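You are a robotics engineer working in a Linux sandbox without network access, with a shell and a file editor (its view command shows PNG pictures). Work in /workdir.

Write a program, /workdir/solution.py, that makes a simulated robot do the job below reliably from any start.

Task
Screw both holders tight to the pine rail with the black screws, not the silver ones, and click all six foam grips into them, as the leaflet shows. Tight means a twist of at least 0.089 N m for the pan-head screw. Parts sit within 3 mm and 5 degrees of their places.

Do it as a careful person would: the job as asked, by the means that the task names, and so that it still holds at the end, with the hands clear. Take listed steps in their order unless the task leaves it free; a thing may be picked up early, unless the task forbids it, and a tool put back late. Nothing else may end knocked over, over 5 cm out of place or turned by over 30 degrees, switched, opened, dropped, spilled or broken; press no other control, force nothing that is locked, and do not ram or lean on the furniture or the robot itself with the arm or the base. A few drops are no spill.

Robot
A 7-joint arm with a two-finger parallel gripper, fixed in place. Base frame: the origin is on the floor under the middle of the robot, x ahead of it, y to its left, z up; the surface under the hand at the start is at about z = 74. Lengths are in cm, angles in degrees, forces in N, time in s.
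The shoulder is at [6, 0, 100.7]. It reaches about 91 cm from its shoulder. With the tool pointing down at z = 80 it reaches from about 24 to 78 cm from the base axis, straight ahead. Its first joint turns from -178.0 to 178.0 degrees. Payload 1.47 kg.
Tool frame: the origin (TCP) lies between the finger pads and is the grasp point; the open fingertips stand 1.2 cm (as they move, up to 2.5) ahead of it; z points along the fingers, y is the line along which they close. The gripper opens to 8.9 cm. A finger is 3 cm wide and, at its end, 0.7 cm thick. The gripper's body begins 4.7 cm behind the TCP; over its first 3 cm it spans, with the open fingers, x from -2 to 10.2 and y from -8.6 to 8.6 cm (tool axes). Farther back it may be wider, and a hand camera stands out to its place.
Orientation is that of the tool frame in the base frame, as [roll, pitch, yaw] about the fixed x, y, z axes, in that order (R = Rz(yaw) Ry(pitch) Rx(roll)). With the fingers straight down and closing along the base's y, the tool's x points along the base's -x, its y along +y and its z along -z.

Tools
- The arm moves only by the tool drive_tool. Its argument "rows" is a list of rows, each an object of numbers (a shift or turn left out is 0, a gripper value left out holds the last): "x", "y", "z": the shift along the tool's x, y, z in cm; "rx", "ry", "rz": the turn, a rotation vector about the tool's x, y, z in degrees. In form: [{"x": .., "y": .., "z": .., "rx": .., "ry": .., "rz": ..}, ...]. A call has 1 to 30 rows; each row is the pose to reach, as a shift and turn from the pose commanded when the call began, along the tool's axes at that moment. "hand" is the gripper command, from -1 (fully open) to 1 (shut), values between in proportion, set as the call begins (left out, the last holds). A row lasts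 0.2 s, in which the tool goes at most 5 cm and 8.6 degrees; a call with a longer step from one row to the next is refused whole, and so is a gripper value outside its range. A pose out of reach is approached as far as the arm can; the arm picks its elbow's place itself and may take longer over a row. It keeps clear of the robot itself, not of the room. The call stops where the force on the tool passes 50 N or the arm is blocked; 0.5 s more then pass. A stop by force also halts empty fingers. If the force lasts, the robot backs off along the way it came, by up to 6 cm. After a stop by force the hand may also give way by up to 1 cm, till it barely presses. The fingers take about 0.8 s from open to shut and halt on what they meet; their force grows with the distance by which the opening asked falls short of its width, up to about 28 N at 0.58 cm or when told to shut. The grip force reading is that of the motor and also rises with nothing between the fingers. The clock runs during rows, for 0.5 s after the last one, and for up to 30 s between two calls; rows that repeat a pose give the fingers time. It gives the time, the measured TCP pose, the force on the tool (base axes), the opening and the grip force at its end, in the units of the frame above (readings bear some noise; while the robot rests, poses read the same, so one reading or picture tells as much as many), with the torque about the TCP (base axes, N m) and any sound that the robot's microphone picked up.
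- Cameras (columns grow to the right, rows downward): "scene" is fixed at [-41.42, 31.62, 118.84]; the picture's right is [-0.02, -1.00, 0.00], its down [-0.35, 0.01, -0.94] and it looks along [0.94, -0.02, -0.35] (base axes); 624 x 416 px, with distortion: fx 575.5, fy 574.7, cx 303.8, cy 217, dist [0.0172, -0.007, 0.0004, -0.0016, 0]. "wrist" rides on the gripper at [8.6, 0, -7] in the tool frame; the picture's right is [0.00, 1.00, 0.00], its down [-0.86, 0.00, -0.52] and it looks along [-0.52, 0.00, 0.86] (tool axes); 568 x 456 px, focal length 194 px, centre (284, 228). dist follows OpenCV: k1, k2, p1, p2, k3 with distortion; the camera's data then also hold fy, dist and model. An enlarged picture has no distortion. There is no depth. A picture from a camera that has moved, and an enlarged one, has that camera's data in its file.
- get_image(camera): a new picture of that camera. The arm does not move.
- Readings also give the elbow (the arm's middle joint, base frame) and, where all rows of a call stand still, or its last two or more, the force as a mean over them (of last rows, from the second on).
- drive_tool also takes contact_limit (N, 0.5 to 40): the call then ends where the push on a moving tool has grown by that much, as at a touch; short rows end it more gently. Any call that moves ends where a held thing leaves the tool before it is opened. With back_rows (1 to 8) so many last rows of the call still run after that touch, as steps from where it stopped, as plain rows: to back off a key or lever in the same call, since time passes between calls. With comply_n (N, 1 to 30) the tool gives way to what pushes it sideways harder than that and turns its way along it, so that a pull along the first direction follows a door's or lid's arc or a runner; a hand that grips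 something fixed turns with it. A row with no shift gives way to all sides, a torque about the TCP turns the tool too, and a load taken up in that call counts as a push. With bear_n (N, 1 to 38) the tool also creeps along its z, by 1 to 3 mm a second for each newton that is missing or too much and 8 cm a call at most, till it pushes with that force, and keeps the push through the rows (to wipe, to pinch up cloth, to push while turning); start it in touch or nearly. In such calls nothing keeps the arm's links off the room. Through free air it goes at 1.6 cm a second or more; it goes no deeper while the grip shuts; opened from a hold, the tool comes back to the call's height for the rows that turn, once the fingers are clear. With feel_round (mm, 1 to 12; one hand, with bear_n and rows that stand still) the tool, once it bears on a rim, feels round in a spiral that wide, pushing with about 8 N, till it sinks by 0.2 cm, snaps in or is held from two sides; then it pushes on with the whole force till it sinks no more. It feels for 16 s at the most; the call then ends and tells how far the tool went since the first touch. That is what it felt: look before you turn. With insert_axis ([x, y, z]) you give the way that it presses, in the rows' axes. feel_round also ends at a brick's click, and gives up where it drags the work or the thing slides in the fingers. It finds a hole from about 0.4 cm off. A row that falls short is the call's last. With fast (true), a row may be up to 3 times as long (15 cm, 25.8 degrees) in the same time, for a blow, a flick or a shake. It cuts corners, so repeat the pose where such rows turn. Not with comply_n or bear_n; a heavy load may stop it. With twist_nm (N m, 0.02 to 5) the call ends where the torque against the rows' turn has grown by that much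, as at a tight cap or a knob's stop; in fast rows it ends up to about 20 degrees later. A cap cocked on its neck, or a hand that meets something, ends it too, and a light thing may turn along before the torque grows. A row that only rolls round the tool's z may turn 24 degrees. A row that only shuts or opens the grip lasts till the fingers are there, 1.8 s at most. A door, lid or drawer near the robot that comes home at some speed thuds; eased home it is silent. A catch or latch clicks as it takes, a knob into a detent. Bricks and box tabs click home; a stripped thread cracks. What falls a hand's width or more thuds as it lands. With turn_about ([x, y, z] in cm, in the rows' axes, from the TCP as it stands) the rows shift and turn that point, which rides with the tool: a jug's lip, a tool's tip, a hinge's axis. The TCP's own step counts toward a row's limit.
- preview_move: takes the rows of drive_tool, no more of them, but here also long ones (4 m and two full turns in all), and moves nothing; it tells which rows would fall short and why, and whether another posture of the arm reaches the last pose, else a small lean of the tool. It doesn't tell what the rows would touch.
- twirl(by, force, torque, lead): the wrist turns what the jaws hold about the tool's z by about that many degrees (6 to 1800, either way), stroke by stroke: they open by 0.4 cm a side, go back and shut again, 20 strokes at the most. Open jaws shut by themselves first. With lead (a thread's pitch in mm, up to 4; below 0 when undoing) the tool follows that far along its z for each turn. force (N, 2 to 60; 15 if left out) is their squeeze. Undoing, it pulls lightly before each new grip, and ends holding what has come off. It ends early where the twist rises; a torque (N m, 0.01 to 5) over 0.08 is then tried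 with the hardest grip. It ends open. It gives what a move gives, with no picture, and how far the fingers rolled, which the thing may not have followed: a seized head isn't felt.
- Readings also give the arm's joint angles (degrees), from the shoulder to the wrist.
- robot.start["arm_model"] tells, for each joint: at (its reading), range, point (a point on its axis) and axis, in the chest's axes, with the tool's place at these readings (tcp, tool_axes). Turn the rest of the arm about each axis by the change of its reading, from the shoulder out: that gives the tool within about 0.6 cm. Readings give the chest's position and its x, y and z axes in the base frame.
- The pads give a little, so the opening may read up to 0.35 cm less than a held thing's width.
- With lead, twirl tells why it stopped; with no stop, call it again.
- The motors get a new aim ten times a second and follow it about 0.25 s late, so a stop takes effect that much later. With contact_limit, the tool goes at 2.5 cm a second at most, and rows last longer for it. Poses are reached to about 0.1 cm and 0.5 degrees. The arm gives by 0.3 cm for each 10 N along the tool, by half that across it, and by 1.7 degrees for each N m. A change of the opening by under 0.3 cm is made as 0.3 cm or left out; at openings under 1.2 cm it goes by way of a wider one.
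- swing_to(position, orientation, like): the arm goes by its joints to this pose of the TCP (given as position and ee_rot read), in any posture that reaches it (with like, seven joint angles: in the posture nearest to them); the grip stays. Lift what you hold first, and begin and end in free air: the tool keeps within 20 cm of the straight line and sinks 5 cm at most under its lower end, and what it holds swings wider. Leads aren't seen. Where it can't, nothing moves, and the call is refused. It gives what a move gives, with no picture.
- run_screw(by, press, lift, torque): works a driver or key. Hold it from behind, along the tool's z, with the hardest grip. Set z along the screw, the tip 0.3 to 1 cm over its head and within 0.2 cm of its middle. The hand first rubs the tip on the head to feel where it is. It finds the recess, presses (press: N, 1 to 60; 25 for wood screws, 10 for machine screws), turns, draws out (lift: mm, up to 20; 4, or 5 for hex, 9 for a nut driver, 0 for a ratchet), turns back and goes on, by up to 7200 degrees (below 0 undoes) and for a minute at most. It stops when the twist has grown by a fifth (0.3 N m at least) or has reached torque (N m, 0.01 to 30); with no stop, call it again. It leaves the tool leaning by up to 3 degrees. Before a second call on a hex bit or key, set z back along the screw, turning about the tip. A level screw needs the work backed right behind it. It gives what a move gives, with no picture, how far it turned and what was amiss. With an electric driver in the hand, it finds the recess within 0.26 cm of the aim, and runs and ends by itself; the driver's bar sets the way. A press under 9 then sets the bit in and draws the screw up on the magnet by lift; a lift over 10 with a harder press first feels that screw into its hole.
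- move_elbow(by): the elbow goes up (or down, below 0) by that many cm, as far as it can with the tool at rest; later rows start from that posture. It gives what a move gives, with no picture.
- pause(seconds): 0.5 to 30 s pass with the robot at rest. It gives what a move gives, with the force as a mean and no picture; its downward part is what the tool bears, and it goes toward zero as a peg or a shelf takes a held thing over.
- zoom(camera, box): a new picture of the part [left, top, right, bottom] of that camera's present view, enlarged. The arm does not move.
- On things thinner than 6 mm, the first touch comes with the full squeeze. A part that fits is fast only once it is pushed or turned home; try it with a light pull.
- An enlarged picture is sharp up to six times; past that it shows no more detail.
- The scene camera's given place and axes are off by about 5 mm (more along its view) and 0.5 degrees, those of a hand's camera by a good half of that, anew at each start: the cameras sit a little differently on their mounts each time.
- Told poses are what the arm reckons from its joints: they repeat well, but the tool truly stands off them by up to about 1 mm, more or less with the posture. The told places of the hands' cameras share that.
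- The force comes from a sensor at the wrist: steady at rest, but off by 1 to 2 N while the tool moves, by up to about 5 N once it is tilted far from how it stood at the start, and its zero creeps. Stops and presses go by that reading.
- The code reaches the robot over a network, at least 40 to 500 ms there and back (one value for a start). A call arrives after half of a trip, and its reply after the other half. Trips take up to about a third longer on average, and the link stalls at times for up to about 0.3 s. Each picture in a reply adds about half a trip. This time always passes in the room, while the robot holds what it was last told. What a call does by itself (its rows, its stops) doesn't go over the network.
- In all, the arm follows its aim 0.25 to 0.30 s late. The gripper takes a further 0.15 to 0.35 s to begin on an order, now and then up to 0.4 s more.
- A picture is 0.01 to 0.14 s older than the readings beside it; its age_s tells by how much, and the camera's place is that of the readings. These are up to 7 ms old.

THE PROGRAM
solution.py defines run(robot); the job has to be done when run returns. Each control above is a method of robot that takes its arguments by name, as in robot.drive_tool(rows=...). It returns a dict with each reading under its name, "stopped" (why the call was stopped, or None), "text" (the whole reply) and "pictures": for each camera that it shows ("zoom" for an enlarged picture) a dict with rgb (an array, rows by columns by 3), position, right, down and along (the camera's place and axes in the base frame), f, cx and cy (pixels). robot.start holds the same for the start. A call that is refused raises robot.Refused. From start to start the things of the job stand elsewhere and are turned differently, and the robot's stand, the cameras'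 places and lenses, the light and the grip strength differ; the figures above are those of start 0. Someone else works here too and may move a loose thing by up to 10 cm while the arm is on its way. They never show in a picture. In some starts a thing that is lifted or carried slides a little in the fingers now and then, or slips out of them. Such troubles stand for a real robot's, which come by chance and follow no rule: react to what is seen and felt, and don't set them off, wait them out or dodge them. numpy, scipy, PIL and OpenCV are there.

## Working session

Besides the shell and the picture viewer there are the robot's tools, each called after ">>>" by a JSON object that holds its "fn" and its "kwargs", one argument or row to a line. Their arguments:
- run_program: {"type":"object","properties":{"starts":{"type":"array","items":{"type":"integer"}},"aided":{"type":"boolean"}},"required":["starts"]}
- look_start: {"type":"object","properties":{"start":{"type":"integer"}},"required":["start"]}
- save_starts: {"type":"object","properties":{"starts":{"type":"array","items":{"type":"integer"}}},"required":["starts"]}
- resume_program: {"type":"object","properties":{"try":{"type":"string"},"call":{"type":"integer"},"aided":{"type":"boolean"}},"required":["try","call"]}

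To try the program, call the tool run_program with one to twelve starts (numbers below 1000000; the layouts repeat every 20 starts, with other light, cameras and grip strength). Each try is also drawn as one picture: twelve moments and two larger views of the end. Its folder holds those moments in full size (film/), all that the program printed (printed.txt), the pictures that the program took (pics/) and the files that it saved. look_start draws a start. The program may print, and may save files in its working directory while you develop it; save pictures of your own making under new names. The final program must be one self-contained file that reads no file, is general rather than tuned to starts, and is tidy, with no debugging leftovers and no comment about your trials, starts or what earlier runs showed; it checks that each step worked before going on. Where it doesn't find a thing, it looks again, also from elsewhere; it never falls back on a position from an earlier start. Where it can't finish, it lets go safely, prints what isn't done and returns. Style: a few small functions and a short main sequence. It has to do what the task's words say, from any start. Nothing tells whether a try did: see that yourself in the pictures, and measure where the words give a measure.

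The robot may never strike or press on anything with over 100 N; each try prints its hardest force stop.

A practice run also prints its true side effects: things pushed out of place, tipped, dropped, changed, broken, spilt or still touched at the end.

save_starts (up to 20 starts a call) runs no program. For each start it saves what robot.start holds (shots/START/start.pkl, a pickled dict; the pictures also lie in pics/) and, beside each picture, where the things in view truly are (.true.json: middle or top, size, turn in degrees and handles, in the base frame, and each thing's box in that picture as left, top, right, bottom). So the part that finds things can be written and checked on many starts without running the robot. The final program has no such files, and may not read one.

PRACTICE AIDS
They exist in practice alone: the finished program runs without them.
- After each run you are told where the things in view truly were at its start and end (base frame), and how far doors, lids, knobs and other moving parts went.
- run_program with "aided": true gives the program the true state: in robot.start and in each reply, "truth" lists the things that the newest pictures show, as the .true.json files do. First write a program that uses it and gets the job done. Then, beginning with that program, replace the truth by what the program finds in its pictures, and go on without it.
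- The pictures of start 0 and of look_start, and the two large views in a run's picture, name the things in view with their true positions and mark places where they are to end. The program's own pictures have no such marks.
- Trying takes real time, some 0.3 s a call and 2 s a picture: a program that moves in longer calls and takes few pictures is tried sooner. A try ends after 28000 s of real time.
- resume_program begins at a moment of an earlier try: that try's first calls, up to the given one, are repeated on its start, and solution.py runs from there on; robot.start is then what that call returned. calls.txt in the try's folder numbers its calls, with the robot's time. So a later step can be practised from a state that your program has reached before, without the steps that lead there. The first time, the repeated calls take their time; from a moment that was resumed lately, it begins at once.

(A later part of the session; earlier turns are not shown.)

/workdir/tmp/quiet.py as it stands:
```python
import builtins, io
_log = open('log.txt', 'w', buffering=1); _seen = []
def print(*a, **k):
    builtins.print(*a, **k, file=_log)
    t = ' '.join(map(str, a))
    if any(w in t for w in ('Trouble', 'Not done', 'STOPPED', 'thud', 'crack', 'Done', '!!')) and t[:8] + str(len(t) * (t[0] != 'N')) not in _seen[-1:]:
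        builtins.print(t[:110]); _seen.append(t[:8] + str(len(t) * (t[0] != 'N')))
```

```bash
cd /workdir && cat src/i_job.py
```

```text
# ---------------------------------------------------------------- the job

TIGHT = 0.089  # N m


def look_over(bench):
    """Find the rail and the loose things; where one is missing, look again from elsewhere."""
    if not bench.arm.mount.any():
        bench.find_rail()
    for aside in (0, 4, -4):
        bench.survey(aside)
        if len(bench.loose + bench.fitted) == Driver.count + Holder.count + Foam.count + Screw.count:
            return


def clear_jig(bench):
    """Fetch the screws that lie too close to the rail to be reached once the holders are on."""
    for part in bench.loose:
        if isinstance(part, Screw) and (abs(origin(inverse(bench.rail) @ part.pose)) < (31, 9, 9)).all():
            bench.inspect(part)
            take(bench, part)
            lay_out(bench, part.pose)


def count_as_fitted(bench, part):
    bench.loose.remove(part)
    bench.fitted.append(part)


def on_holder(bench, number, x, height):
    """An upright pose on the left (0) or right (1) holder, `x` to the right of its middle."""
    pose = bench.fitted[number].pose
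    return pose @ SQUARE[int(axis(pose, X) @ axis(bench.rail, X) < 0)] @ shift((x, 0, height))


def sight_holder(bench, number, place):
    """The rail has play in its jig: see where a holder is now, and return where a place on it has gone."""
    holder = bench.fitted[number]
    before = holder.pose
    if not bench.fit(holder, [bench.arm.look(origin(place), 7)], [before], holder.seated, 0.5):
        raise Trouble('a holder is not where it was seated')
    return holder.pose @ inverse(before) @ place


def feel_home(bench, place, hover, slack, stride):
    """Lower the held part into its place; while it rests on the rim, try again on a spiral round it."""
    arm = bench.arm
    for count in range(16):
        aim = shift(stride * np.sqrt(count) * heading(137.5 * count)) @ place @ bench.grasp
        arm.move(raised(aim, hover), step=0.5, rest=1)
        check_grip(bench)
        above = lower(arm, aim, 2.5, 0.2)
        DEBUG('home', count, origin(inverse(place) @ arm.pose @ inverse(bench.grasp))[:2], above)
        if above < slack:
            return check_grip(bench)
        arm.move(raised(aim, hover), step=0.5)
    raise Trouble(f'the {bench.held.name} does not sink into its place')


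def set_in_recess(bench, recess):
    """Put the held holder into a recess, aiming by the pilot hole on the camera's side."""
    arm = bench.arm
    place = carry(bench, handy(bench, [recess @ half for half in SQUARE[:2]]), (0, -3.6, 1.3))
    look_in_hand(bench)
    hole = max((place @ shift(x * X) for x in HOLE_AT), key=lambda hole: origin(hole) @ axis(arm.pose, X))
    off, match = slide_outline(arm.look(origin(hole), 2.5), PILOT_HOLE, hole, 0.6, 1)
    DEBUG('slide', bench, PILOT_HOLE, hole, off, match)
    place = shift(off * (match > 0.6)) @ place
    arm.move(raised(place @ bench.grasp, 1.3), step=1)
    feel_home(bench, place, 0.8, 0.12, 0.03)
    release(bench)
    return place


def seat_holder(bench, number):
    recess = bench.rail @ shift((HOLDER_AT[number], 0, SEAT))
    holder = nearest(bench, Holder, recess)
    upright = bench.inspect(holder)
    for _ in range(5):
        take(bench, holder)
        if not upright:
            lay_out(bench, recess)
            upright = bench.inspect(holder)
            continue
        place = set_in_recess(bench, recess)
        if not bench.fit(holder, bench.two_views(holder), [place], holder.set_down, 1):
            break
        corners = apply(inverse(place) @ holder.pose, HOLDER[0]) - HOLDER[0]
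        DEBUG('seated', corners[::2, 2], origin(inverse(recess) @ holder.pose))
        if abs(corners).max() < 0.45 and np.ptp(corners[:, 2]) < 0.2 and corners[:, 2].mean() < 0.16:
            holder.pose = level([*holder.pose[:2, 3], recess[2, 3]], holder.yaw())
            return count_as_fitted(bench, holder)
    raise Trouble('a holder does not lie flat in its recess')


def facing_holder(bench, point, x, twists):
    """Upright poses at the end `x` of a holder, the fingers pointing at it or, by a twist, away from the robot."""
    away = yaw_of(axis(bench.rail, Y)) - yaw_of(axis(bench.grasp, Z))
    return [level(point, away + np.sign(x) * (90 - twist)) for twist in twists]


def start_screw(bench, number, x):
    """Stand a screw in its hole."""
    head = on_holder(bench, number, x, SCREW_TIP)
    take_for_fitting(bench, Screw, head)
    screw = bench.held
    place = carry(bench, facing_holder(bench, origin(head), x, (0, 12, 24, 36, 48)), (0, -3.4, 1.3))
    look_in_hand(bench)
    place = sight_holder(bench, number, place)
    bench.arm.move(raised(place @ bench.grasp, 1.3), step=1)
    feel_home(bench, place, 0.9, 0.3, 0.06)
    release(bench)
    off, match = slide_outline(bench.arm.look(origin(place), 2), SCREW_HEAD, place, 0.3, 0)
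    DEBUG('slide', bench, SCREW_HEAD, place, off, match)
    count_as_fitted(bench, screw)


def find_tip(bench):
    """See where the tip of the held screwdriver is, and take that as a tilt in the fingers."""
    arm, driver = bench.arm, bench.held
    look_in_hand(bench)
    off, match = slide_outline(arm.look(origin(driver.pose), 3), BIT, driver.pose, 1.3, -1)
    DEBUG('slide', bench, BIT, driver.pose, off, match)
    if match < 0.4:
        raise Trouble('the tip of the screwdriver is not in sight')
    lever = origin(driver.pose) - origin(arm.pose)
    tilt = turn(np.degrees(np.cross(lever, off) / (lever @ lever)))
    bench.grasp = inverse(shift(origin(driver.pose) + off) @ tilt @ shift(-origin(driver.pose)) @ driver.pose) @ arm.pose


def bring_driver(bench, number, x):
    """Bring the screwdriver over a standing screw, sighting its tip against the holder; return its pose in the head."""
    arm = bench.arm
    if not bench.held:
        driver = nearest(bench, Driver, bench.stand)
        bench.inspect(driver)
        bench.stand = driver.pose
        take(bench, driver)
    places = facing_holder(bench, origin(on_holder(bench, number, x, SCREW_TIP)), x, (70, 80, 60, 90, 50))
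    place = carry(bench, places, (-4 * np.sign(x), -4.5, 5))
    find_tip(bench)
    arm.move(shift(axis(bench.rail, (0, -4.5, 3))) @ place @ bench.grasp, raised(place @ bench.grasp, 1.4), step=1.5, rest=1)
    place = sight_holder(bench, number, place)
    off, match = slide_outline(arm.look(origin(place), 2), SCREW_HEAD, place, 0.3, 0)
    DEBUG('slide', bench, SCREW_HEAD, place, off, match)
    return shift(off * (match > 0.25)) @ place


def press(arm, aim, sound, force):
    """Press down along an upright line, harder and harder, till a sound is heard; False if the force is reached first."""
    free = arm.force[2]
    for _ in range(16):
        arm.move(raised(aim, arm.pose[2, 3] - aim[2, 3] - 0.3), step=0.1, rest=8)
        if sound in arm.heard or arm.force[2] - free > force or arm.pose[2, 3] < aim[2, 3] - 2:
            break
    DEBUG('press', _, arm.pose[2, 3] - aim[2, 3], arm.force[2] - free, arm.torque)
    return sound in arm.heard


def ease(bench, height, force, torque):
    """Slide the screwdriver's tip up or down to a height, giving way to whatever adds to the wrist's force and torque."""
    arm = bench.arm
    for count in range(40):
        tip, push = arm.pose @ inverse(bench.grasp), arm.force - force
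        twist = (arm.torque - torque - np.cross(origin(tip) - origin(arm.pose), push) / 100)[2]
        way = height - tip[2, 3]
        drag = -np.sign(way) * push[2]
        DEBUG('ease', way, push, twist)
        if abs(way) < 0.2:
            return
        free = drag < -2 or drag < 1.5 and abs(twist) < 0.1
        step = np.clip(way, -0.5, 0.3) if free else 0.12 * np.sign(way * (3 - drag))
        back = np.clip(6 * twist, -2, 2) + (-1) ** count * (drag > 1.5)
        arm.move(shift([*np.clip(0.05 * push[:2], -0.15, 0.15), step]) @ tip @ turn(back * Z) @ bench.grasp, rest=3)
        check_grip(bench)
    raise Trouble('the bit sticks')


def drive_screw(bench, number, x):
    """Drive a screw till the clutch clicks, with its head down on the holder."""
    arm, place = bench.arm, bring_driver(bench, number, x)
    aim = place @ bench.grasp
    arm.move(raised(aim, 1), rest=3)
    force, torque = arm.force, arm.torque
    above = lower(arm, aim, 2, 0.4)
    DEBUG('touch', above, origin(inverse(place) @ arm.pose @ inverse(bench.grasp)))
    tight = press(arm, aim, 'click', 20) and arm.pose[2, 3] < aim[2, 3] - 0.85 and arm.torque[2] - torque[2] > TIGHT
    ease(bench, place[2, 3], force, torque)
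    arm.move(raised(arm.pose, 2), step=1)
    if not tight:
        raise Trouble('a screw is not tight')


def put_driver_back(bench):
    arm = bench.arm
    if bench.held:
        place = carry(bench, [bench.stand], 8 * Z)
        force, torque = arm.force, arm.torque
        feel_home(bench, raised(place, 5.2), 1.8, 0.55, 0.2)
        ease(bench, place[2, 3] + 0.5, force, torque)
        lower(arm, place @ bench.grasp, 4, 0.2)
        release(bench, 2)


def drop_foam(bench, number, x):
    """Set a foam grip's foot into its pocket, well in the middle, and let it slide down."""
    entry = on_holder(bench, number, x, HOLDER_TOP + 0.8)
    take_for_fitting(bench, Foam, entry)
    foam = bench.held
    entry = sight_holder(bench, number, carry(bench, handy(bench, [entry @ half for half in SQUARE[:2]]), 2.5 * Z))
    feel_home(bench, entry, 1.8, 0.6, 0.1)
    for _ in range(5):
        if gap(bench.arm.pose, raised(entry @ bench.grasp, bench.arm.pose[2, 3] - (entry @ bench.grasp)[2, 3])) < 0.05:
            break
        bench.arm.move(raised(entry @ bench.grasp, bench.arm.pose[2, 3] - (entry @ bench.grasp)[2, 3]), rest=1)
    DEBUG('entry', _, origin(inverse(entry) @ bench.arm.pose @ inverse(bench.grasp)), bench.arm.width, bench.arm.squeeze)
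    release(bench)
    foam.pose = on_holder(bench, number, x, SLOT_FLOOR + 2.1)
    count_as_fitted(bench, foam)


def click_foam(bench, number, x):
    """Press a foam grip home with the shut fingers."""
    arm, top = bench.arm, on_holder(bench, number, x, SLOT_FLOOR + 4.2)
    arm.grip(0)
    over = bench.travel(*(top @ hand_at(4 * Z, yaw, 0, 2.5 * Z) for yaw in (90, -90)))
    above = lower(arm, raised(over, -4), 4)
    DEBUG('top', above)
    snapped = 'snap' in arm.heard or press(arm, raised(over, -4), 'snap', 36)
    arm.move(over, step=1, rest=1)
    DEBUG('foam', bench, raised(top, -2.1))
    if not snapped:
        raise Trouble('a foam grip has not clicked')


def empty_hand(bench):
    if bench.held and bench.arm.width > 0.15 and bench.arm.squeeze > 1.5:
        put_driver_back(bench) if isinstance(bench.held, Driver) else lay_out(bench, bench.arm.pose)
    bench.held = None


def withdraw(bench):
    empty_hand(bench)
    if bench.rail is not None:
        bench.travel(bench.rail @ HOME)


def attempt(bench, step, *details):
    """Do a step; after trouble, empty the hand, see where everything lies now and try again."""
    for tries in range(6):
        try:
            if tries and step not in (look_over, withdraw):
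                empty_hand(bench)
                look_over(bench)
            step(bench, *details)
            return True
        except (Trouble, bench.arm.robot.Refused) as trouble:
            print(f'Trouble: {trouble}.')
    return False


def run(robot):
    bench = Bench(Arm(robot))
    holes, slots = (list(itertools.product((0, 1), places)) for places in (HOLE_AT, SLOT_AT))
    steps = [(look_over,), (clear_jig,), (seat_holder, 0), (seat_holder, 1)]
    steps += [(step, *hole) for step in (start_screw, drive_screw) for hole in holes] + [(put_driver_back,)]
    steps += [(step, *slot) for slot in slots for step in (drop_foam, click_foam)]
    while steps and attempt(bench, *steps[0]):
        DEBUG('stage', bench, steps[0][0].__name__, *steps[0][1:])
        steps.pop(0)
    attempt(bench, withdraw)
    for step, *details in steps:
        print('Not done:', step.__name__.replace('_', ' '), *details)
```

```bash
cd /workdir && cat src/g_bench.py src/h_handling.py
```

```text
# ---------------------------------------------------------------- the bench

ASKEW = (1, 1, 0.5, 15, 15, 15)


class Bench:
    """What is known of the workplace, and how the arm gets round it and looks at it."""

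    def __init__(self, arm):
        self.arm, self.rail = arm, None
        self.leaflet = self.stand = None
        self.held = self.grasp = self.span = None
        self.loose, self.fitted, self.mistakes = [], [], []

    def things(self, without=None):
        things = [(RAIL + STATION, self.rail), (SHEET, self.rail @ NEXT_LEAFLET @ SHEET_LEAN)]
        things += [(UNSEEN, self.rail)] if self.stand is None else [(SHEET, self.leaflet), (TOOL_BLOCK, self.stand)]
        return things + [(part.shape, part.pose) for part in self.loose + self.fitted if part not in (self.held, without)]

    def space(self, width=None, without=None, load=True):
        things = self.things(without) + [(JIG + [BENCH_TOP], self.rail)]
        points = apply(inverse(self.grasp), cloud(self.held.shape)) if self.held and load else np.zeros((0, 3))
        return Space(self.arm.chain, things, width or self.arm.width, points)

    def plan(self, space, goals):
        """The first of the goals that can be reached, its posture, and the routes there: direct, or else by way of HOME."""
        arm, home = self.arm, self.rail @ HOME
        for stops, goal in itertools.product(([], [home]), goals):
            poses = [arm.pose, *stops, goal]
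            postures = [arm.joints] + [space.posture(pose) for pose in poses[1:]]
            if all(joints is not None for joints in postures):
                routes = [space.route(*leg) for leg in zip(poses, postures, poses[1:], postures[1:])]
                if all(routes):
                    return goal, postures[-1], routes
        raise Trouble('the hand finds no free way')

    def travel(self, *goals):
        """Go round all things to the first of the goals that is free, and return it."""
        arm, space = self.arm, self.space()
        goal, joints, routes = self.plan(space, goals)
        for leg in (leg for route in routes for leg in (route[:1], route[1:-1], route[-1:])):
            if len(leg) > 1 or norm(leg[0] - arm.pose) > 0.1:
                stopped = arm.move(*leg, step=3.5, rest=1)
                if stopped:
                    raise Trouble(stopped)
        if not self.held and abs(arm.joints - joints).max() > 12 and space.room(goal) > 2.5:
            arm.swing(goal, joints)
        DEBUG('travel', arm, goal, joints)
        return goal

    def find_rail(self):
        arm = self.arm
        shoulder, height = arm.chain.points[0] * (1, 1, 0), BENCH_HEIGHT + 38
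        arm.move(raised(arm.pose, max(height - arm.pose[2, 3], 0)))
        for yaw in yaw_of(origin(arm.pose) - shoulder) + np.array([-10, -45, 25, -80, 60, -25]):
            pose = hand_at(shoulder + 45 * heading(yaw) + height * Z, yaw, 15)
            arm.swing(pose, arm.chain.posture(pose))
            rail, match = find_jig(arm.look())
            if match > 0.45:
                arm.move(rail @ hand_at((0, -8, 35), 90, 15), rest=1)
                self.rail, match = find_jig(arm.look())
                if match > 0.45 and self.calibrate():
                    return
        raise Trouble('the rail is not in sight')

    def calibrate(self):
        """Find the camera's true mount and the rail's exact place, from its holes seen from several sides."""
        sights, space = [], self.space()
        for point, yaw, lean, numbers in SIGHTINGS:
            pose = self.rail @ hand_at(point, yaw, lean)
            if space.allows(pose):
                self.travel(pose)
                for hole in (HOLES[number] for number in numbers):
                    view = self.arm.look(apply(self.rail, hole), 2.5)
                    off, match = slide_outline(view, PILOT_HOLE, self.rail @ shift(hole), 1.6, 1)
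                    sights += [(hole, view, view.pixels(apply(self.rail, hole) + off))] * int(match > 0.6)
                if len(sights) < 3:
                    return False

        def misses(values):
            rail = self.rail @ level(values[6:9], values[9])
            return np.concatenate([values[:6] * 0.02, values[8:9] * 0.5] + [
                (View(view.picture, values[:6], view.tool, view.width).pixels(apply(rail, hole)) - pixel)
                * norm(apply(rail, hole) - view.eye) / view.f for hole, view, pixel in sights])

        best = least_squares(misses, np.zeros(10), loss='soft_l1', f_scale=0.02)
        DEBUG('calibrated', len(sights), best.x, abs(best.fun).max())
        if len(sights) < 9 or np.median(abs(best.fun)) > 0.04:
            return False
        self.arm.mount, self.rail = best.x[:6], self.rail @ level(best.x[6:9], best.x[9])
        return True

    def viewpoints(self, point, distance, yaws=()):
        """Tool poses that show a point well clear of the fingers, from as nearly above as may be."""
        bearing = yaw_of(point - self.arm.chain.points[0])
        return [hand_at(point, yaw, lean, (8.6 - 0.19 * far, 0, 0.98 * far - 7))
                for lean in (11, 22, 33, 44, 55) for far in (distance, distance + 6, distance + 14)
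                for yaw in (*yaws, bearing, bearing - 35, bearing + 35)]

    def find(self, kind, views, known):
        """The likeliest things of a kind that are still to be fitted: on the bench or, if dropped, on the rail."""
        fixed = [(RAIL + STATION[:2] + JIG[kind is Screw:], self.rail), (SHEET, self.rail @ NEXT_LEAFLET @ SHEET_LEAN)]
        seen = search(views, (self.rail @ shift((-3.5, 5.5, 0)), 54.5, 32.2), kind, known + fixed)
        if self.stand is not None:
            holes = [(SCREW_HEAD, self.rail @ shift(hole)) for hole in HOLES]
            seen += search(views, (raised(self.rail, RAIL_TOP), 24, 4.45), kind, known + holes)
        seen.sort(key=lambda found: 0.25 * sum(gap(found[0].pose, pose) < 1.5 for pose in self.mistakes) - found[1])
        DEBUG('scores', kind.name, np.array([score for _, score in seen[:kind.count + 2]]))
        return [part for part, _ in seen[:kind.count - sum(type(part) is kind for part in self.fitted)]]

    def survey(self, aside=0):
        """Look over the whole bench and list the loose things on it."""
        views, wide = [], []
        for x, y in [(x, -13) for x in (36, 17, -2, -22, -43)] + [(x, 12) for x in (-43, -22, -2, 17, 36)]:
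            point = apply(self.rail, (x + aside, y + aside, 0))
            self.travel(*self.viewpoints(point, 41))
            views.append(self.arm.look(point, 21))
            wide += [self.arm.look(point, 60)] if x > 0 else []
        known, found = [(part.shape, part.pose) for part in self.fitted], {}
        for kind in (Leaflet, Driver, Holder, Foam, Screw):
            found[kind] = self.find(kind, views + wide * (kind is Driver), known)
            known += [(kind.shape + TOOL_BLOCK * (kind is Driver), part.pose) for part in found[kind]]
        DEBUG('survey', self, found, views + wide)
        if self.stand is None:
            if not (found[Leaflet] and found[Driver]):
                raise Trouble('the leaflet or the screwdriver is not in sight')
            self.leaflet, self.stand = found[Leaflet][0].pose, found[Driver][0].pose
        self.loose = found[Driver] + found[Holder] + found[Foam] + found[Screw]

    def fit(self, part, views, guesses, slack, reach, least=0.4):
        """Bring a part's pose up to date from the views. Returns the share of its outline seen, or 0 if under `least`."""
        others = self.things(part)[2:] + [(RAIL, self.rail)] * int(part.pose[2, 3] < BENCH_HEIGHT + 3)
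        if self.held not in (None, part):
            others.append((self.held.shape, self.arm.pose @ inverse(self.grasp)))
        pose, share = max((part.fit(views, guess, slack, reach, others) for guess in guesses), key=lambda fit: fit[1])
        DEBUG('fit', self, part, pose, share, views)
        if share < least:
            return 0
        part.pose = pose
        return share

    def two_views(self, part):
        """Close views of a part from its two sides."""
        point, space, views, yaw = apply(part.pose, part.middle), self.space(), [], facing(self.arm.pose)
        yaw += wrap(part.yaw() - yaw, 180)
        poses = self.viewpoints(point, 17 + part.radius, (yaw, yaw + 180))
        pairs = ([pose @ shift(side * Y) for side in (-base, base)] for base in (10, 4) for pose in poses)
        for pose in next((pair for pair in pairs if all(space.allows(pose, 1, 2) for pose in pair)), []):
            self.travel(pose)
            views.append(self.arm.look(point, part.radius + 0.5))
        if not views:
            self.mistakes.append(part.pose)
            raise Trouble(f'there is no room to look at a {part.name}')
        return views

    def floor(self, part):
        """The height of the bench, the jig or the rail under a part."""
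        point = apply(inverse(self.rail) @ part.pose, part.middle)
        tops = [piece[-1, 2] for piece in JIG + RAIL if (abs(point - piece.mean(0)) < np.ptp(piece, axis=0) / 2)[:2].all()]
        return self.rail[2, 3] + max(tops, default=0)

    def inspect(self, part):
        """Look closely at a loose part. Returns whether it is seen to lie flat in the usual way, and which way round."""
        views, floor, reach = self.two_views(part), self.floor(part), min(0.2 * part.radius, 1.5)
        flat = self.fit(part, views, part.guesses(floor), part.loose, reach)
        askew = flat < 0.7 and self.fit(part, views, part.guesses(floor, part.tilts), ASKEW, reach, max(flat + 0.15, 0.45))
        if not flat and not askew:
            self.mistakes.append(part.pose)
            raise Trouble(f'a {part.name} is not where it was seen')
        return part.orient(views) and not askew and abs(part.pose[2, 2] - part.rests[0][2, 2]) < 0.1


# ---------------------------------------------------------------- handling


def nearest(bench, kind, place):
    parts = [part for part in bench.loose if type(part) is kind]
    if not parts:
        raise Trouble(f'no loose {kind.name} is in sight')
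    return min(parts, key=lambda part: gap(part.pose, place))


def lower(arm, goal, force=3.0, beyond=0.0):
    """Come straight down to a pose, gently. Returns how far above it the hand has stopped."""
    for height, step in ((0.5, 0.4), (-beyond, 0.08)):
        if arm.pose[2, 3] > goal[2, 3] + height + 0.1 and arm.move(raised(goal, height), step=step, contact_limit=force):
            break
    return arm.pose[2, 3] - goal[2, 3]


def hovers(arm, space, part, pose):
    """Poses above a grasp from which nothing hides the part."""
    eye = apply(pose @ inverse(arm.camera.tool), arm.camera.eye)
    heights = part.hover + np.array([0, 2, 5, 9])
    return [raised(pose, height) for height in heights if space.in_sight(apply(part.pose, part.middle), eye + height * Z)]


def pick(bench, part, grasp, width, opening):
    """Take a part, the tool at `grasp` in the part's frame, after a last look from just above."""
    arm, planned = bench.arm, part.pose
    arm.grip(opening)
    bench.travel(*hovers(arm, bench.space(opening, part), part, planned @ grasp))
    if not bench.fit(part, [arm.look(apply(planned, part.middle), part.radius)], [planned], part.lying, 0.5):
        raise Trouble(f'a {part.name} has been moved')
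    arm.move(raised(part.pose @ grasp, part.hover - 0.3), step=1.5)
    above = lower(arm, part.pose @ grasp, 2.5, 0.15 * isinstance(part, Screw))
    DEBUG('lowered', above)
    if above > 0.3:
        raise Trouble(f'the fingers met something beside a {part.name}')
    arm.grip(width - part.squash if part.squash else 0)
    off = origin(inverse(part.pose @ grasp) @ arm.pose) * (1, 0, 1)
    bench.held, bench.grasp, bench.span = part, grasp @ shift(off), width
    check_grip(bench)
    arm.move(raised(arm.pose, 8 if isinstance(part, Driver) else 2), step=0.7)
    check_grip(bench)


def take(bench, part):
    """Take a part in the plainest way that has room and keeps it in sight."""
    arm, spaces = bench.arm, {}

    def cost(way):
        return way[0] + abs(wrap(facing(way[1]) - yaw_of(origin(way[1]) - arm.chain.points[0]))) / 150

    for spare, (_, pose, width, opening) in itertools.product((0, -0.2), sorted(part.grasps(bench.floor(part)), key=cost)):
        space = spaces[opening] = spaces.get(opening) or bench.space(opening, part)
        if space.allows(pose, spare, 8) and hovers(arm, space, part, pose):
            DEBUG('take', part.name, _, spare, width, opening, axis(inverse(bench.rail) @ pose, Z))
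            return pick(bench, part, inverse(part.pose) @ pose, width, opening)
    raise Trouble(f'there is no room to take a {part.name}')


def check_grip(bench):
    if abs(bench.arm.width - bench.span) > 0.5 + bench.held.squash or bench.arm.squeeze < 1.5:
        raise Trouble(f'the {bench.held.name} is not in the fingers as it should be')


def look_in_hand(bench):
    """See how the held part sits in the fingers now."""
    arm, part = bench.arm, bench.held
    check_grip(bench)
    part.pose = arm.pose @ inverse(bench.grasp)
    if not bench.fit(part, [arm.look(apply(part.pose, part.middle), part.radius)], [part.pose], part.gripped, 0.5):
        raise Trouble(f'the {part.name} has shifted in the fingers')
    bench.grasp = inverse(part.pose) @ arm.pose


def carry(bench, places, offset):
    """Bring the held part to an offset (in the rail's axes) from the first of the places that has room; return that."""
    space = bench.space(bench.span + 0.6, load=False)
    places = [place for place in places if space.allows(place @ bench.grasp, -0.1, 3)]
    goals = [shift(axis(bench.rail, offset)) @ place @ bench.grasp for place in places]
    goal = bench.travel(*goals)
    return next(place for place, other in zip(places, goals) if other is goal)


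def handy(bench, places):
    """The places, sorted by how little the wrist has to turn to bring the held part there."""
    def spin(place):
        joints = bench.arm.chain.posture(place @ bench.grasp)
        return 999 if joints is None else abs(joints - bench.arm.joints).max()
    return sorted(places, key=spin)


def release(bench, play=1.0):
    arm, part = bench.arm, bench.held
    part.pose = arm.pose @ inverse(bench.grasp)
    arm.grip(bench.span + play)
    bench.held = None
    arm.move(raised(arm.pose, part.hover + 1), step=1)


def lay_out(bench, near):
    """Lay the held part on a free spot before the rail, if possible so that its fitting grasp has room."""
    part, space = bench.held, bench.space(bench.span + 1)
    points = sorted(itertools.product(range(-28, 25, 4), (-14, -18, -11, -22), (0,)),
                    key=lambda point: norm(apply(bench.rail, point) - origin(near)) + 3 * abs(point[1] + 14))
    spots = [bench.rail @ level(point, yaw) @ part.rests[0] for point in points for yaw in (180, 0, 200, -20, 220, -40, 165, 15)]
    if hasattr(part, 'fitting'):
        empty = bench.space(part.fitting[2], load=False)
        roomy = (spot for spot in spots if empty.allows(raised(spot @ part.fitting[0], 1.2), 1))
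        spots = itertools.chain(roomy, spots, (spot @ turn(90 * X) for spot in spots))
    places = (spot @ quarter for spot in spots for quarter in SQUARE)
    place = next((place for place in places if space.allows(raised(place @ bench.grasp, 1.5), 1)), None)
    if place is None:
        raise Trouble(f'there is no room to lay a {part.name} down')
    bench.travel(raised(place @ bench.grasp, 1.5))
    lower(bench.arm, place @ bench.grasp, 2.0, 0.1)
    release(bench)


def take_for_fitting(bench, kind, place):
    """Take a screw or a foam grip from behind; lay it out anew till the hand has room for that."""
    part = nearest(bench, kind, place)
    grasp, width, opening = part.fitting
    for _ in range(5):
        known = bench.inspect(part)
        x, y, _ = apply(inverse(bench.rail), origin(part.pose))
        space = bench.space(opening, part)
        for quarter in SQUARE if known and abs(x) < 30 and y < -8 else ():
            if space.allows(raised(part.pose @ quarter @ grasp, 0.5), 0.3):
                return pick(bench, part, quarter @ grasp, width, opening)
        take(bench, part)
        lay_out(bench, place)
    raise Trouble(f'a {part.name} does not stay as it is laid')
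```

```bash
cd /workdir && cat dev/dbg.py && cat src/*.py dev/dbg.py tmp/quiet.py > solution.py && python -c "import solution"
```

```text
import pickle, time, os
np.set_printoptions(precision=2, suppress=True, linewidth=170)
class Spy:
    seen = {}
    def __init__(s, robot): s.r, s.start, s.Refused, s.calls, s.truth, s.t = robot, robot.start, robot.Refused, 0, robot.start.get('truth', []), 0
    def __getattr__(s, name):
        def call(**k):
            s.calls += 1
            rep = getattr(s.r, name)(**k)
            if rep.get('pictures'): s.truth = rep.get('truth', []); s.seen = dict(s.seen); s.seen[s.calls] = s.truth; s.seen = {k: v for k, v in s.seen.items() if k > s.calls - 45}
            s.t = rep.get('time_s', s.t)
            for l in rep.get('text', '').split('\n'):
                if l.startswith('heard') and 'heard' not in QUIET: print('   ', s.calls, l)
            if rep.get('stopped') and not (k.get('contact_limit') and 'push' in rep['stopped'] + 'push' and 'left' not in rep['stopped']): print('   ', s.calls, 'STOPPED', rep['stopped'][:150])
            return rep
        return call
_init, _note = Arm.__init__, Arm.note
def _i(s, robot): _init(s, robot if isinstance(robot, Spy) else Spy(robot))
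def _n(s, reply):
    s.rep = reply
    return _note(s, reply)
Arm.__init__, Arm.note = _i, _n
_look = Arm.look
def _l(s, *a):
    s.last = _look(s, *a)
    return s.last
Arm.look = _l
def brief(s, tag=''):
    r = s.rep
    print(tag, r['time_s'], origin(s.pose), 'F', s.force, 'T', r['wrist_torque'], 'w', r['gripper_width'], r['finger_force'], 'q', np.round(r['joint angles']).astype(int))
Arm.brief = brief
def keep(name, view):
    pickle.dump(dict(picture=view.picture, tool=view.tool, width=view.width, eye=view.eye, axes=view.axes), open(name + '.pkl', 'wb'))
    return view
def truth(a, name=None):
    t = a.robot.get_image(camera='wrist').get('truth', [])
    return [x for x in t if name is None or name in x['name']]
def scene_zoom(a, point, k=6):
    v = View(a.robot.get_image(camera='scene')['pictures']['scene'], np.zeros(6), a.pose, a.width)
    size = np.array([624, 416]); h = size / k / 2
    m = np.clip(v.pixels(np.array(point)), h, size - h)
    a.robot.zoom(camera='scene', box=np.r_[m - h, m + h].round().astype(int).tolist())
def overlay(name, view, *items):
    im = np.ascontiguousarray((255 * (view.rgb / 255.) ** .6).astype(np.uint8))
    for k, (shape, pose) in enumerate(items):
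        for p in np.round(outline(view, shape, pose, np.ones(im.shape[:2], np.uint8))[1]).astype(int):
            cv2.circle(im, tuple(p.tolist()), 1, [(255, 0, 0), (0, 255, 0), (0, 128, 255)][k % 3], -1)
    cv2.imwrite(name + '.jpg', im[..., ::-1])
TRUE = dict(Holder=('three-s', 3), Foam=('foam', 0), Screw=('pan-head', -.79), Driver=('electric cross screwdriver', 15.3), Leaflet=('leaflet', 0))
def true_error(bench, part, pose):
    name, z = TRUE[type(part).__name__]
    c = apply(pose, z * Z)
    ts = [t for t in bench.arm.robot.truth if t['name'].startswith(name) and 'yaw' in t]
    if not ts: return ''
    t = min(ts, key=lambda t: norm(t['centre'] - c))
    return f"err {axis(inverse(bench.rail), c - t['centre'])} tilt {t['tilt']}"
def state(bench):
    d = {k: v for k, v in vars(bench).items() if k not in ('arm', 'loose', 'fitted', 'held')}
    st = {k: bench.arm.robot.start[k] for k in ('arm_model', 'chest position')}
    return dict(d=d, st=st, mount=bench.arm.mount, held=bench.loose.index(bench.held) if bench.held in bench.loose else None,
                **{k: [(type(p).__name__, vars(p)) for p in getattr(bench, k)] for k in ('loose', 'fitted')})
def restore(robot, file):
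    s = pickle.load(open(file, 'rb')); s = s[3] if isinstance(s, tuple) else s
    st = dict(robot.drive_tool(rows=[{}])); st.update(s['st']); st['pictures'] = robot.get_image(camera='wrist')['pictures']
    robot.start = st
    b = Bench(Arm(robot)); b.arm.mount = s['mount']; vars(b).update(s['d'])
    for k in ('loose', 'fitted'):
        for n, v in s[k]:
            p = globals()[n](v['pose']); vars(p).update(v); getattr(b, k).append(p)
    b.held = None if s['held'] is None else b.loose[s['held']]
    return b
def DEBUG(tag, *a):
    if tag == 'travel':
        arm, goal, q = a
        if abs(arm.joints - q).max() > 50 or gap(arm.pose, goal) > .4: print('  travel off', arm.robot.calls, round(gap(arm.pose, goal), 2), arm.joints.round(), q.round())
    elif tag == 'survey':
        b, found, views = a
        if b.stand is not None or 1: pickle.dump(([(v.picture, v.tool, v.width) for v in views], state(b), b.arm.robot.seen), open(f'survey{b.arm.robot.calls:04d}.pkl', 'wb')); b.arm.robot.seen = {}
        print('survey', b.arm.robot.calls, *[k.name[:6] + ' ' + ' '.join('%d,%d' % tuple(origin(inverse(b.rail) @ p.pose)[:2].round()) for p in v) + ';' for k, v in found.items()])
    elif tag == 'fit':
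        b, part, pose, share, views = a
        n = b.arm.robot.calls
        for k, v in enumerate(views):
            overlay(f'fit{n:04d}_{k}', v, (part.shape, part.pose), (part.shape, pose))
            if KEEP: keep(f'fit{n:04d}_{k}', v)
        if KEEP: pickle.dump((type(part).__name__, part.pose, pose, state(b)), open(f'pose{n:04d}.pkl', 'wb'))
        d = inverse(part.pose) @ pose
        if 'fit' not in QUIET or share < .5: print('  fit', n, part.name[:6], len(views) if b.held is not part else 'H', round(share, 2), origin(d), turn_of(d).round(), true_error(b, part, pose))
    elif tag == 'stage':
        b = a[0]
        print('STAGE', *a[1:], 'call', b.arm.robot.calls, 'time', b.arm.robot.t, 'cpu', round(time.process_time()))
        pickle.dump(state(b), open(f'stage{b.arm.robot.calls}.pkl', 'wb'))
    elif tag == 'tip':
        b, place = a
        p = b.arm.pose @ inverse(b.grasp)
        overlay(f'tip{b.arm.robot.calls:04d}', keep(f'tip{b.arm.robot.calls:04d}', b.arm.look(origin(p) + Z, 3)), (BIT, p), (SCREW, place))
    elif tag == 'slide':
        b, shape, pose, off, match = a
        n = b.arm.robot.calls; name = ('tip' if shape is BIT else 'head' if shape is SCREW_HEAD else 'hole') + f'{n:04d}'
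        overlay(name, b.arm.last, (shape, pose), (shape, shift(off) @ pose))
        if KEEP: keep(name, b.arm.last); pickle.dump(pose, open('p' + name + '.pkl', 'wb'))
        if 'slide' not in QUIET or match < .33 or norm(off) > .25: print(' ', name, off[:2], round(match, 2))
    elif tag == 'foam':
        b, place = a
        overlay(f'foam{b.arm.robot.calls:04d}', b.arm.look(origin(place) + 2 * Z, 4), (FOAM, place))
        print('  foam', true_error(b, Foam(place), place))
    elif tag not in QUIET: print(' ', tag, *[np.round(x, 2) if isinstance(x, (float, np.floating)) else x for x in a])
QUIET = ['hole']
KEEP = True
SCORES = []
def tr(b, *names):
    T = truth(b.arm)
    for t in T:
        if any(t['name'].startswith(n) for n in names) and 'centre' in t: print('   T', t['name'][:8], apply(inverse(b.rail), t['centre']), t.get('yaw'), t.get('tilt'))
```

>>> {"fn": "run_program", "kwargs": {
  "starts": [8,10,11,12],
  "aided": true
}}

```text
start 8: the program ran to its end; ended at 2036 s after 1234 calls; force stops 0; side effects: none; picture: runs/047_start8/film.png
truly, at the start (base frame, cm): three-slot holder middle [41.2, 12.7, 77.0], turned 91.0 degrees; three-slot holder middle [43.6, -21.0, 77.0], turned -96.0 degrees; foam grip middle [56.5, 29.7, 75.3], turned 43.0 degrees; foam grip middle [47.0, 39.9, 75.3], turned -109.0 degrees; foam grip middle [55.4, 36.4, 75.3], turned -12.0 degrees; foam grip middle [64.8, 38.7, 75.3], turned -175.0 degrees; foam grip middle [68.2, 29.0, 75.3], turned -33.0 degrees; foam grip middle [66.7, -6.1, 75.3], turned 9.0 degrees; boxed screw middle [38.0, 27.8, 74.7], turned 40.0 degrees; boxed screw middle [37.8, 31.6, 74.7], turned -147.0 degrees; screw carton middle [39.0, 29.7, 74.8], turned -86.0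 degrees; boxed screw middle [40.7, 27.8, 74.7], turned 168.0 degrees; boxed screw middle [40.2, 31.7, 74.7], turned -133.0 degrees
truly, at the end (base frame, cm): three-slot holder middle [56.9, 4.3, 80.5], turned 90.0 degrees; three-slot holder middle [56.9, -18.8, 80.5], turned -90.0 degrees; foam grip middle [56.9, 4.3, 81.2], turned -90.0 degrees; foam grip middle [43.0, -27.3, 75.3], turned 90.0 degrees; foam grip middle [56.9, -13.6, 81.2], turned -90.0 degrees; foam grip middle [56.9, -18.8, 81.2], turned -90.0 degrees; foam grip middle [56.9, -0.9, 81.2], turned 91.0 degrees; foam grip middle [56.9, 9.5, 81.2], turned 89.0 degrees; pan-head screw middle [56.9, -28.1, 77.4], turned 179.0 degrees; pan-head screw middle [56.9, -5.1, 77.4], turned -140.0 degrees; pan-head screw middle [56.9, -9.5, 77.4], turned 60.0 degrees; rack top rail middle [56.9, -7.3, 75.9], turned -90.0 degrees; electric cross screwdriver middle [57.5, -43.0, 89.9], turned -65.0 degrees; way bar (green end pushed in: it drives in; red: o middle [57.1, -43.1, 84.8], slid to 0.5 (shut -0.5, open 0.5); screw block middle [42.0, -40.8, 75.1], turned -90.0 degrees; leaflet middle [84.0, -1.4, 87.3], turned -92.0 degrees
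truly, parts that move: way bar (green end pushed in: it drives in; red: o slides from -5 (shut) to 5 (open) mm: 5 at the start, 5 to 5 on the way, 5 at the end; electric cross screwdriver shaft turns from 0 (shut) to 360 (open) degrees: 0 at the start, -9028.3 to 0 on the way, -9028.3 at the end
Trouble: the fingers met something beside a screw.
Trouble: the screw is not in the fingers as it should be.
Trouble: a holder is not where it was seated.
Trouble: the foam grip is not in the fingers as it should be.
    999 heard: thud
    999 STOPPED stopped in row 6: the held thing left the tool; the commanded pose is now the measured one
Trouble: stopped in row 6: the held thing left the tool; the commanded pose is now the measured one.
Trouble: a holder is not where it was seated.
Not done: drop foam 1 5.2

start 10: the program ran to its end; ended at 2060 s after 1167 calls; force stops 0; side effects: hr grip5 is still touched; picture: runs/047_start10/film.png
truly, at the start (base frame, cm): three-slot holder middle [24.1, 33.4, 77.0], turned -168.0 degrees; three-slot holder middle [39.5, 12.7, 77.0], turned -46.0 degrees; foam grip middle [50.4, 45.4, 75.3], turned 53.0 degrees; foam grip middle [30.7, 61.2, 75.3], turned 134.0 degrees; foam grip middle [23.3, 68.3, 75.3], turned -46.0 degrees; foam grip middle [23.7, 53.1, 75.3], turned 138.0 degrees; foam grip middle [37.9, 63.4, 75.3], turned -58.0 degrees; foam grip middle [41.8, 21.2, 75.3], turned -23.0 degrees; pan-head screw middle [70.2, -3.3, 74.3], turned 125.0 degrees; pan-head screw middle [49.9, 16.7, 74.3], turned -31.0 degrees; pan-head screw middle [54.3, 6.4, 74.3], turned -23.0 degrees; rack top rail middle [52.5, 28.1, 75.9], turned -45.0 degrees; leaflet middle [74.6, 41.6, 87.3], turned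 -43.0 degrees; electric cross screwdriver middle [80.4, 8.3, 89.9], turned -28.0 degrees; way bar (green end pushed in: it drives in; red: o middle [80.2, 7.9, 84.8], slid to 0.5 (shut -0.5, open 0.5); electric cross screwdriver shaft middle [80.4, 8.4, 79.5], turned to 0.0 degrees (shut 0.0, open 360.0)
truly, at the end (base frame, cm): three-slot holder middle [44.3, 36.2, 80.5], turned 135.0 degrees; three-slot holder middle [60.5, 20.0, 80.5], turned -45.0 degrees; foam grip middle [40.6, 39.9, 81.2], turned -45.0 degrees; foam grip middle [48.0, 32.6, 81.2], turned 135.0 degrees; foam grip middle [23.3, 68.3, 75.3], turned -46.0 degrees; foam grip middle [44.3, 36.2, 81.2], turned -45.0 degrees; foam grip middle [44.5, 20.2, 97.2], turned -135.0 degrees; foam grip middle [10.9, 50.8, 75.3], turned -43.0 degrees; pan-head screw middle [54.0, 26.5, 77.4], turned 101.0 degrees; pan-head screw middle [50.9, 29.6, 77.4], turned -127.0 degrees; rack top rail middle [52.4, 28.1, 75.9], turned -45.0 degrees; electric cross screwdriver middle [80.2, 8.2, 89.9], turned -28.0 degrees; way bar (green end pushed in: it drives in; red: o middle [80.1, 7.8, 84.8], slid to 0.5 (shut -0.5, open 0.5); leaflet middle [74.6, 41.6, 87.3], turned -43.0 degrees; screw block middle [65.6, -6.2, 75.1], turned -45.0 degrees; electric cross screwdriver shaft middle [80.4, 8.4, 79.5], turned to -8983.7 degrees (shut 0.0, open 360.0)
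truly, parts that move: way bar (green end pushed in: it drives in; red: o slides from -5 (shut) to 5 (open) mm: 5 at the start, 5 to 5 on the way, 5 at the end; electric cross screwdriver shaft turns from 0 (shut) to 360 (open) degrees: 0 at the start, -8983.7 to 0 on the way, -8983.7 at the end
    520 STOPPED stopped in row 5: the held thing left the tool; the commanded pose is now the measured one
Trouble: the foam grip is not in the fingers as it should be.
    565 heard: thud
    648 STOPPED stopped in row 5: the held thing left the tool; the commanded pose is now the measured one
Trouble: the foam grip is not in the fingers as it should be.
    649 STOPPED stopped in row 3: the held thing left the tool; the commanded pose is now the measured one
Trouble: stopped in row 3: the held thing left the tool; the commanded pose is now the measured one.
    699 STOPPED stopped in row 5: the held thing left the tool; the commanded pose is now the measured one
Trouble: the foam grip is not in the fingers as it should be.
Trouble: a foam grip is not where it was seen.
    989 STOPPED stopped in row 5: the held thing left the tool; the commanded pose is now the measured one
Trouble: the foam grip is not in the fingers as it should be.
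Trouble: a foam grip is not where it was seen.
Not done: drop foam 1 -5.2

start 11: the program ran to its end; ended at 2137 s after 1150 calls; force stops 0; side effects: none; picture: runs/047_start11/film.png
truly, at the start (base frame, cm): three-slot holder middle [40.9, 25.6, 77.0], turned -42.0 degrees; three-slot holder middle [55.7, 7.4, 77.0], turned 6.0 degrees; foam grip middle [37.7, 60.2, 75.3], turned -104.0 degrees; foam grip middle [42.3, 53.2, 75.3], turned -104.0 degrees; foam grip middle [37.4, 43.4, 75.3], turned -120.0 degrees; foam grip middle [40.2, 33.2, 75.3], turned -133.0 degrees; foam grip middle [40.4, 15.8, 75.3], turned 116.0 degrees; foam grip middle [68.1, 34.2, 75.3], turned 105.0 degrees; pan-head screw middle [60.8, -5.7, 74.3], turned 150.0 degrees; pan-head screw middle [70.5, -14.2, 74.3], turned -16.0 degrees; pan-head screw middle [64.9, -9.3, 74.3], turned -159.0 degrees; pan-head screw middle [65.9, 12.1, 74.7], turned -107.0 degrees; boxed screw middle [24.9, 35.9, 74.7], turned 85.0 degrees; boxed screw middle [26.8, 37.8, 74.7], turned -147.0 degrees; boxed screw middle [23.7, 40.2, 74.7], turned -88.0 degrees; boxed screw middle [22.0, 38.5, 74.7], turned -102.0 degrees
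truly, at the end (base frame, cm): three-slot holder middle [55.0, 32.5, 80.5], turned -45.0 degrees; three-slot holder middle [71.2, 16.3, 80.5], turned 135.0 degrees; foam grip middle [74.9, 12.6, 81.2], turned 135.0 degrees; foam grip middle [67.5, 19.9, 81.2], turned 136.0 degrees; foam grip middle [71.2, 16.3, 81.2], turned -45.0 degrees; foam grip middle [51.3, 36.2, 81.2], turned 135.0 degrees; foam grip middle [58.7, 28.9, 81.2], turned 135.0 degrees; foam grip middle [55.0, 32.5, 81.2], turned 135.0 degrees; pan-head screw middle [61.6, 26.0, 77.4], turned -96.0 degrees; pan-head screw middle [77.9, 9.7, 77.4], turned 151.0 degrees; pan-head screw middle [64.7, 22.8, 77.4], turned 133.0 degrees; rack top rail middle [63.1, 24.4, 75.9], turned -45.0 degrees; screw block middle [76.2, -9.8, 75.1], turned -45.0 degrees; leaflet middle [76.8, 47.9, 87.3], turned -39.0 degrees; boxed screw middle [26.8, 37.8, 74.7], turned -147.0 degrees; boxed screw middle [24.9, 35.9, 74.7], turned 85.0 degrees
truly, parts that move: way bar (green end pushed in: it drives in; red: o slides from -5 (shut) to 5 (open) mm: 5 at the start, 5 to 5 on the way, 5 at the end; electric cross screwdriver shaft turns from 0 (shut) to 360 (open) degrees: 0 at the start, -9010.8 to 0 on the way, -9010.8 at the end
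    210 STOPPED stopped in row 5: the held thing left the tool; the commanded pose is now the measured one
Trouble: stopped in row 5: the held thing left the tool; the commanded pose is now the measured one.
    417 STOPPED stopped in row 6: the held thing left the tool; the commanded pose is now the measured one
Trouble: stopped in row 6: the held thing left the tool; the commanded pose is now the measured one.
    777 heard: thud
    777 STOPPED stopped in row 14: the held thing left the tool; the commanded pose is now the measured one
Trouble: stopped in row 14: the held thing left the tool; the commanded pose is now the measured one.
Trouble: the foam grip is not in the fingers as it should be.
Trouble: a foam grip is not where it was seen.
    1021 heard: thud
    1021 STOPPED stopped in row 9: the held thing left the tool; the commanded pose is now the measured one
Trouble: stopped in row 9: the held thing left the tool; the commanded pose is now the measured one.

start 12: the program ran to its end; ended at 1005 s after 738 calls; force stops 0; side effects: none; picture: runs/047_start12/film.png
truly, at the start (base frame, cm): three-slot holder middle [33.5, 29.8, 77.0], turned 64.0 degrees; three-slot holder middle [43.5, 20.1, 77.0], turned -147.0 degrees; foam grip middle [17.5, 65.0, 75.3], turned -100.0 degrees; foam grip middle [18.6, 37.7, 75.3], turned -66.0 degrees; foam grip middle [27.5, 46.1, 75.3], turned -49.0 degrees; foam grip middle [45.1, 57.0, 75.3], turned 72.0 degrees; foam grip middle [16.6, 45.7, 75.3], turned -115.0 degrees; foam grip middle [20.3, 78.7, 75.3], turned -137.0 degrees; pan-head screw middle [50.0, 14.5, 74.3], turned -53.0 degrees; pan-head screw middle [57.6, -2.7, 74.3], turned -117.0 degrees; rack top rail middle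 [49.0, 38.7, 75.9], turned -45.0 degrees; electric cross screwdriver middle [73.9, 13.0, 89.9], turned -56.0 degrees; way bar (green end pushed in: it drives in; red: o middle [73.5, 12.7, 84.8], slid to 0.5 (shut -0.5, open 0.5); electric cross screwdriver shaft middle [74.0, 13.0, 79.5], turned to 0.0 degrees (shut 0.0, open 360.0); screw block middle [62.1, 4.4, 75.1], turned -45.0 degrees; leaflet middle [71.4, 56.0, 87.3], turned -53.0 degrees
truly, at the end (base frame, cm): three-slot holder middle [40.9, 46.8, 80.5], turned 135.0 degrees; three-slot holder middle [57.2, 30.6, 80.5], turned 135.0 degrees; foam grip middle [17.5, 65.0, 75.3], turned -100.0 degrees; foam grip middle [18.6, 37.7, 75.3], turned -66.0 degrees; foam grip middle [27.5, 46.1, 75.3], turned -49.0 degrees; foam grip middle [45.1, 57.0, 75.3], turned 72.0 degrees; foam grip middle [16.6, 45.7, 75.3], turned -115.0 degrees; foam grip middle [20.3, 78.7, 75.3], turned -137.0 degrees; pan-head screw middle [33.3, 22.3, 75.0], turned 30.0 degrees; pan-head screw middle [34.3, 53.4, 78.5], turned 89.0 degrees; pan-head screw middle [50.6, 37.1, 78.5], turned 143.0 degrees; pan-head screw middle [47.5, 40.2, 78.5], turned -84.0 degrees; rack top rail middle [49.0, 38.7, 75.9], turned -45.0 degrees; electric cross screwdriver middle [73.9, 13.0, 89.9], turned -56.0 degrees; way bar (green end pushed in: it drives in; red: o middle [73.5, 12.7, 84.8], slid to 0.5 (shut -0.5, open 0.5); screw block middle [62.1, 4.4, 75.1], turned -45.0 degrees
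truly, parts that move: way bar (green end pushed in: it drives in; red: o slides from -5 (shut) to 5 (open) mm: 5 at the start, 5 to 5 on the way, 5 at the end; electric cross screwdriver shaft turns from 0 (shut) to 360 (open) degrees: 0 at the start, 0 to 0 on the way, 0 at the end
Trouble: the holder does not sink into its place.
    289 STOPPED stopped in row 14: the held thing left the tool; the commanded pose is now the measured one
Trouble: stopped in row 14: the held thing left the tool; the commanded pose is now the measured one.
Trouble: the screw has shifted in the fingers.
Trouble: the screw is not in the fingers as it should be.
Trouble: a screw is not where it was seen.
    735 heard: thud
    735 STOPPED stopped in row 7: the held thing left the tool; the commanded pose is now the measured one
Trouble: stopped in row 7: the held thing left the tool; the commanded pose is now the measured one.
Not done: start screw 1 9.3
```

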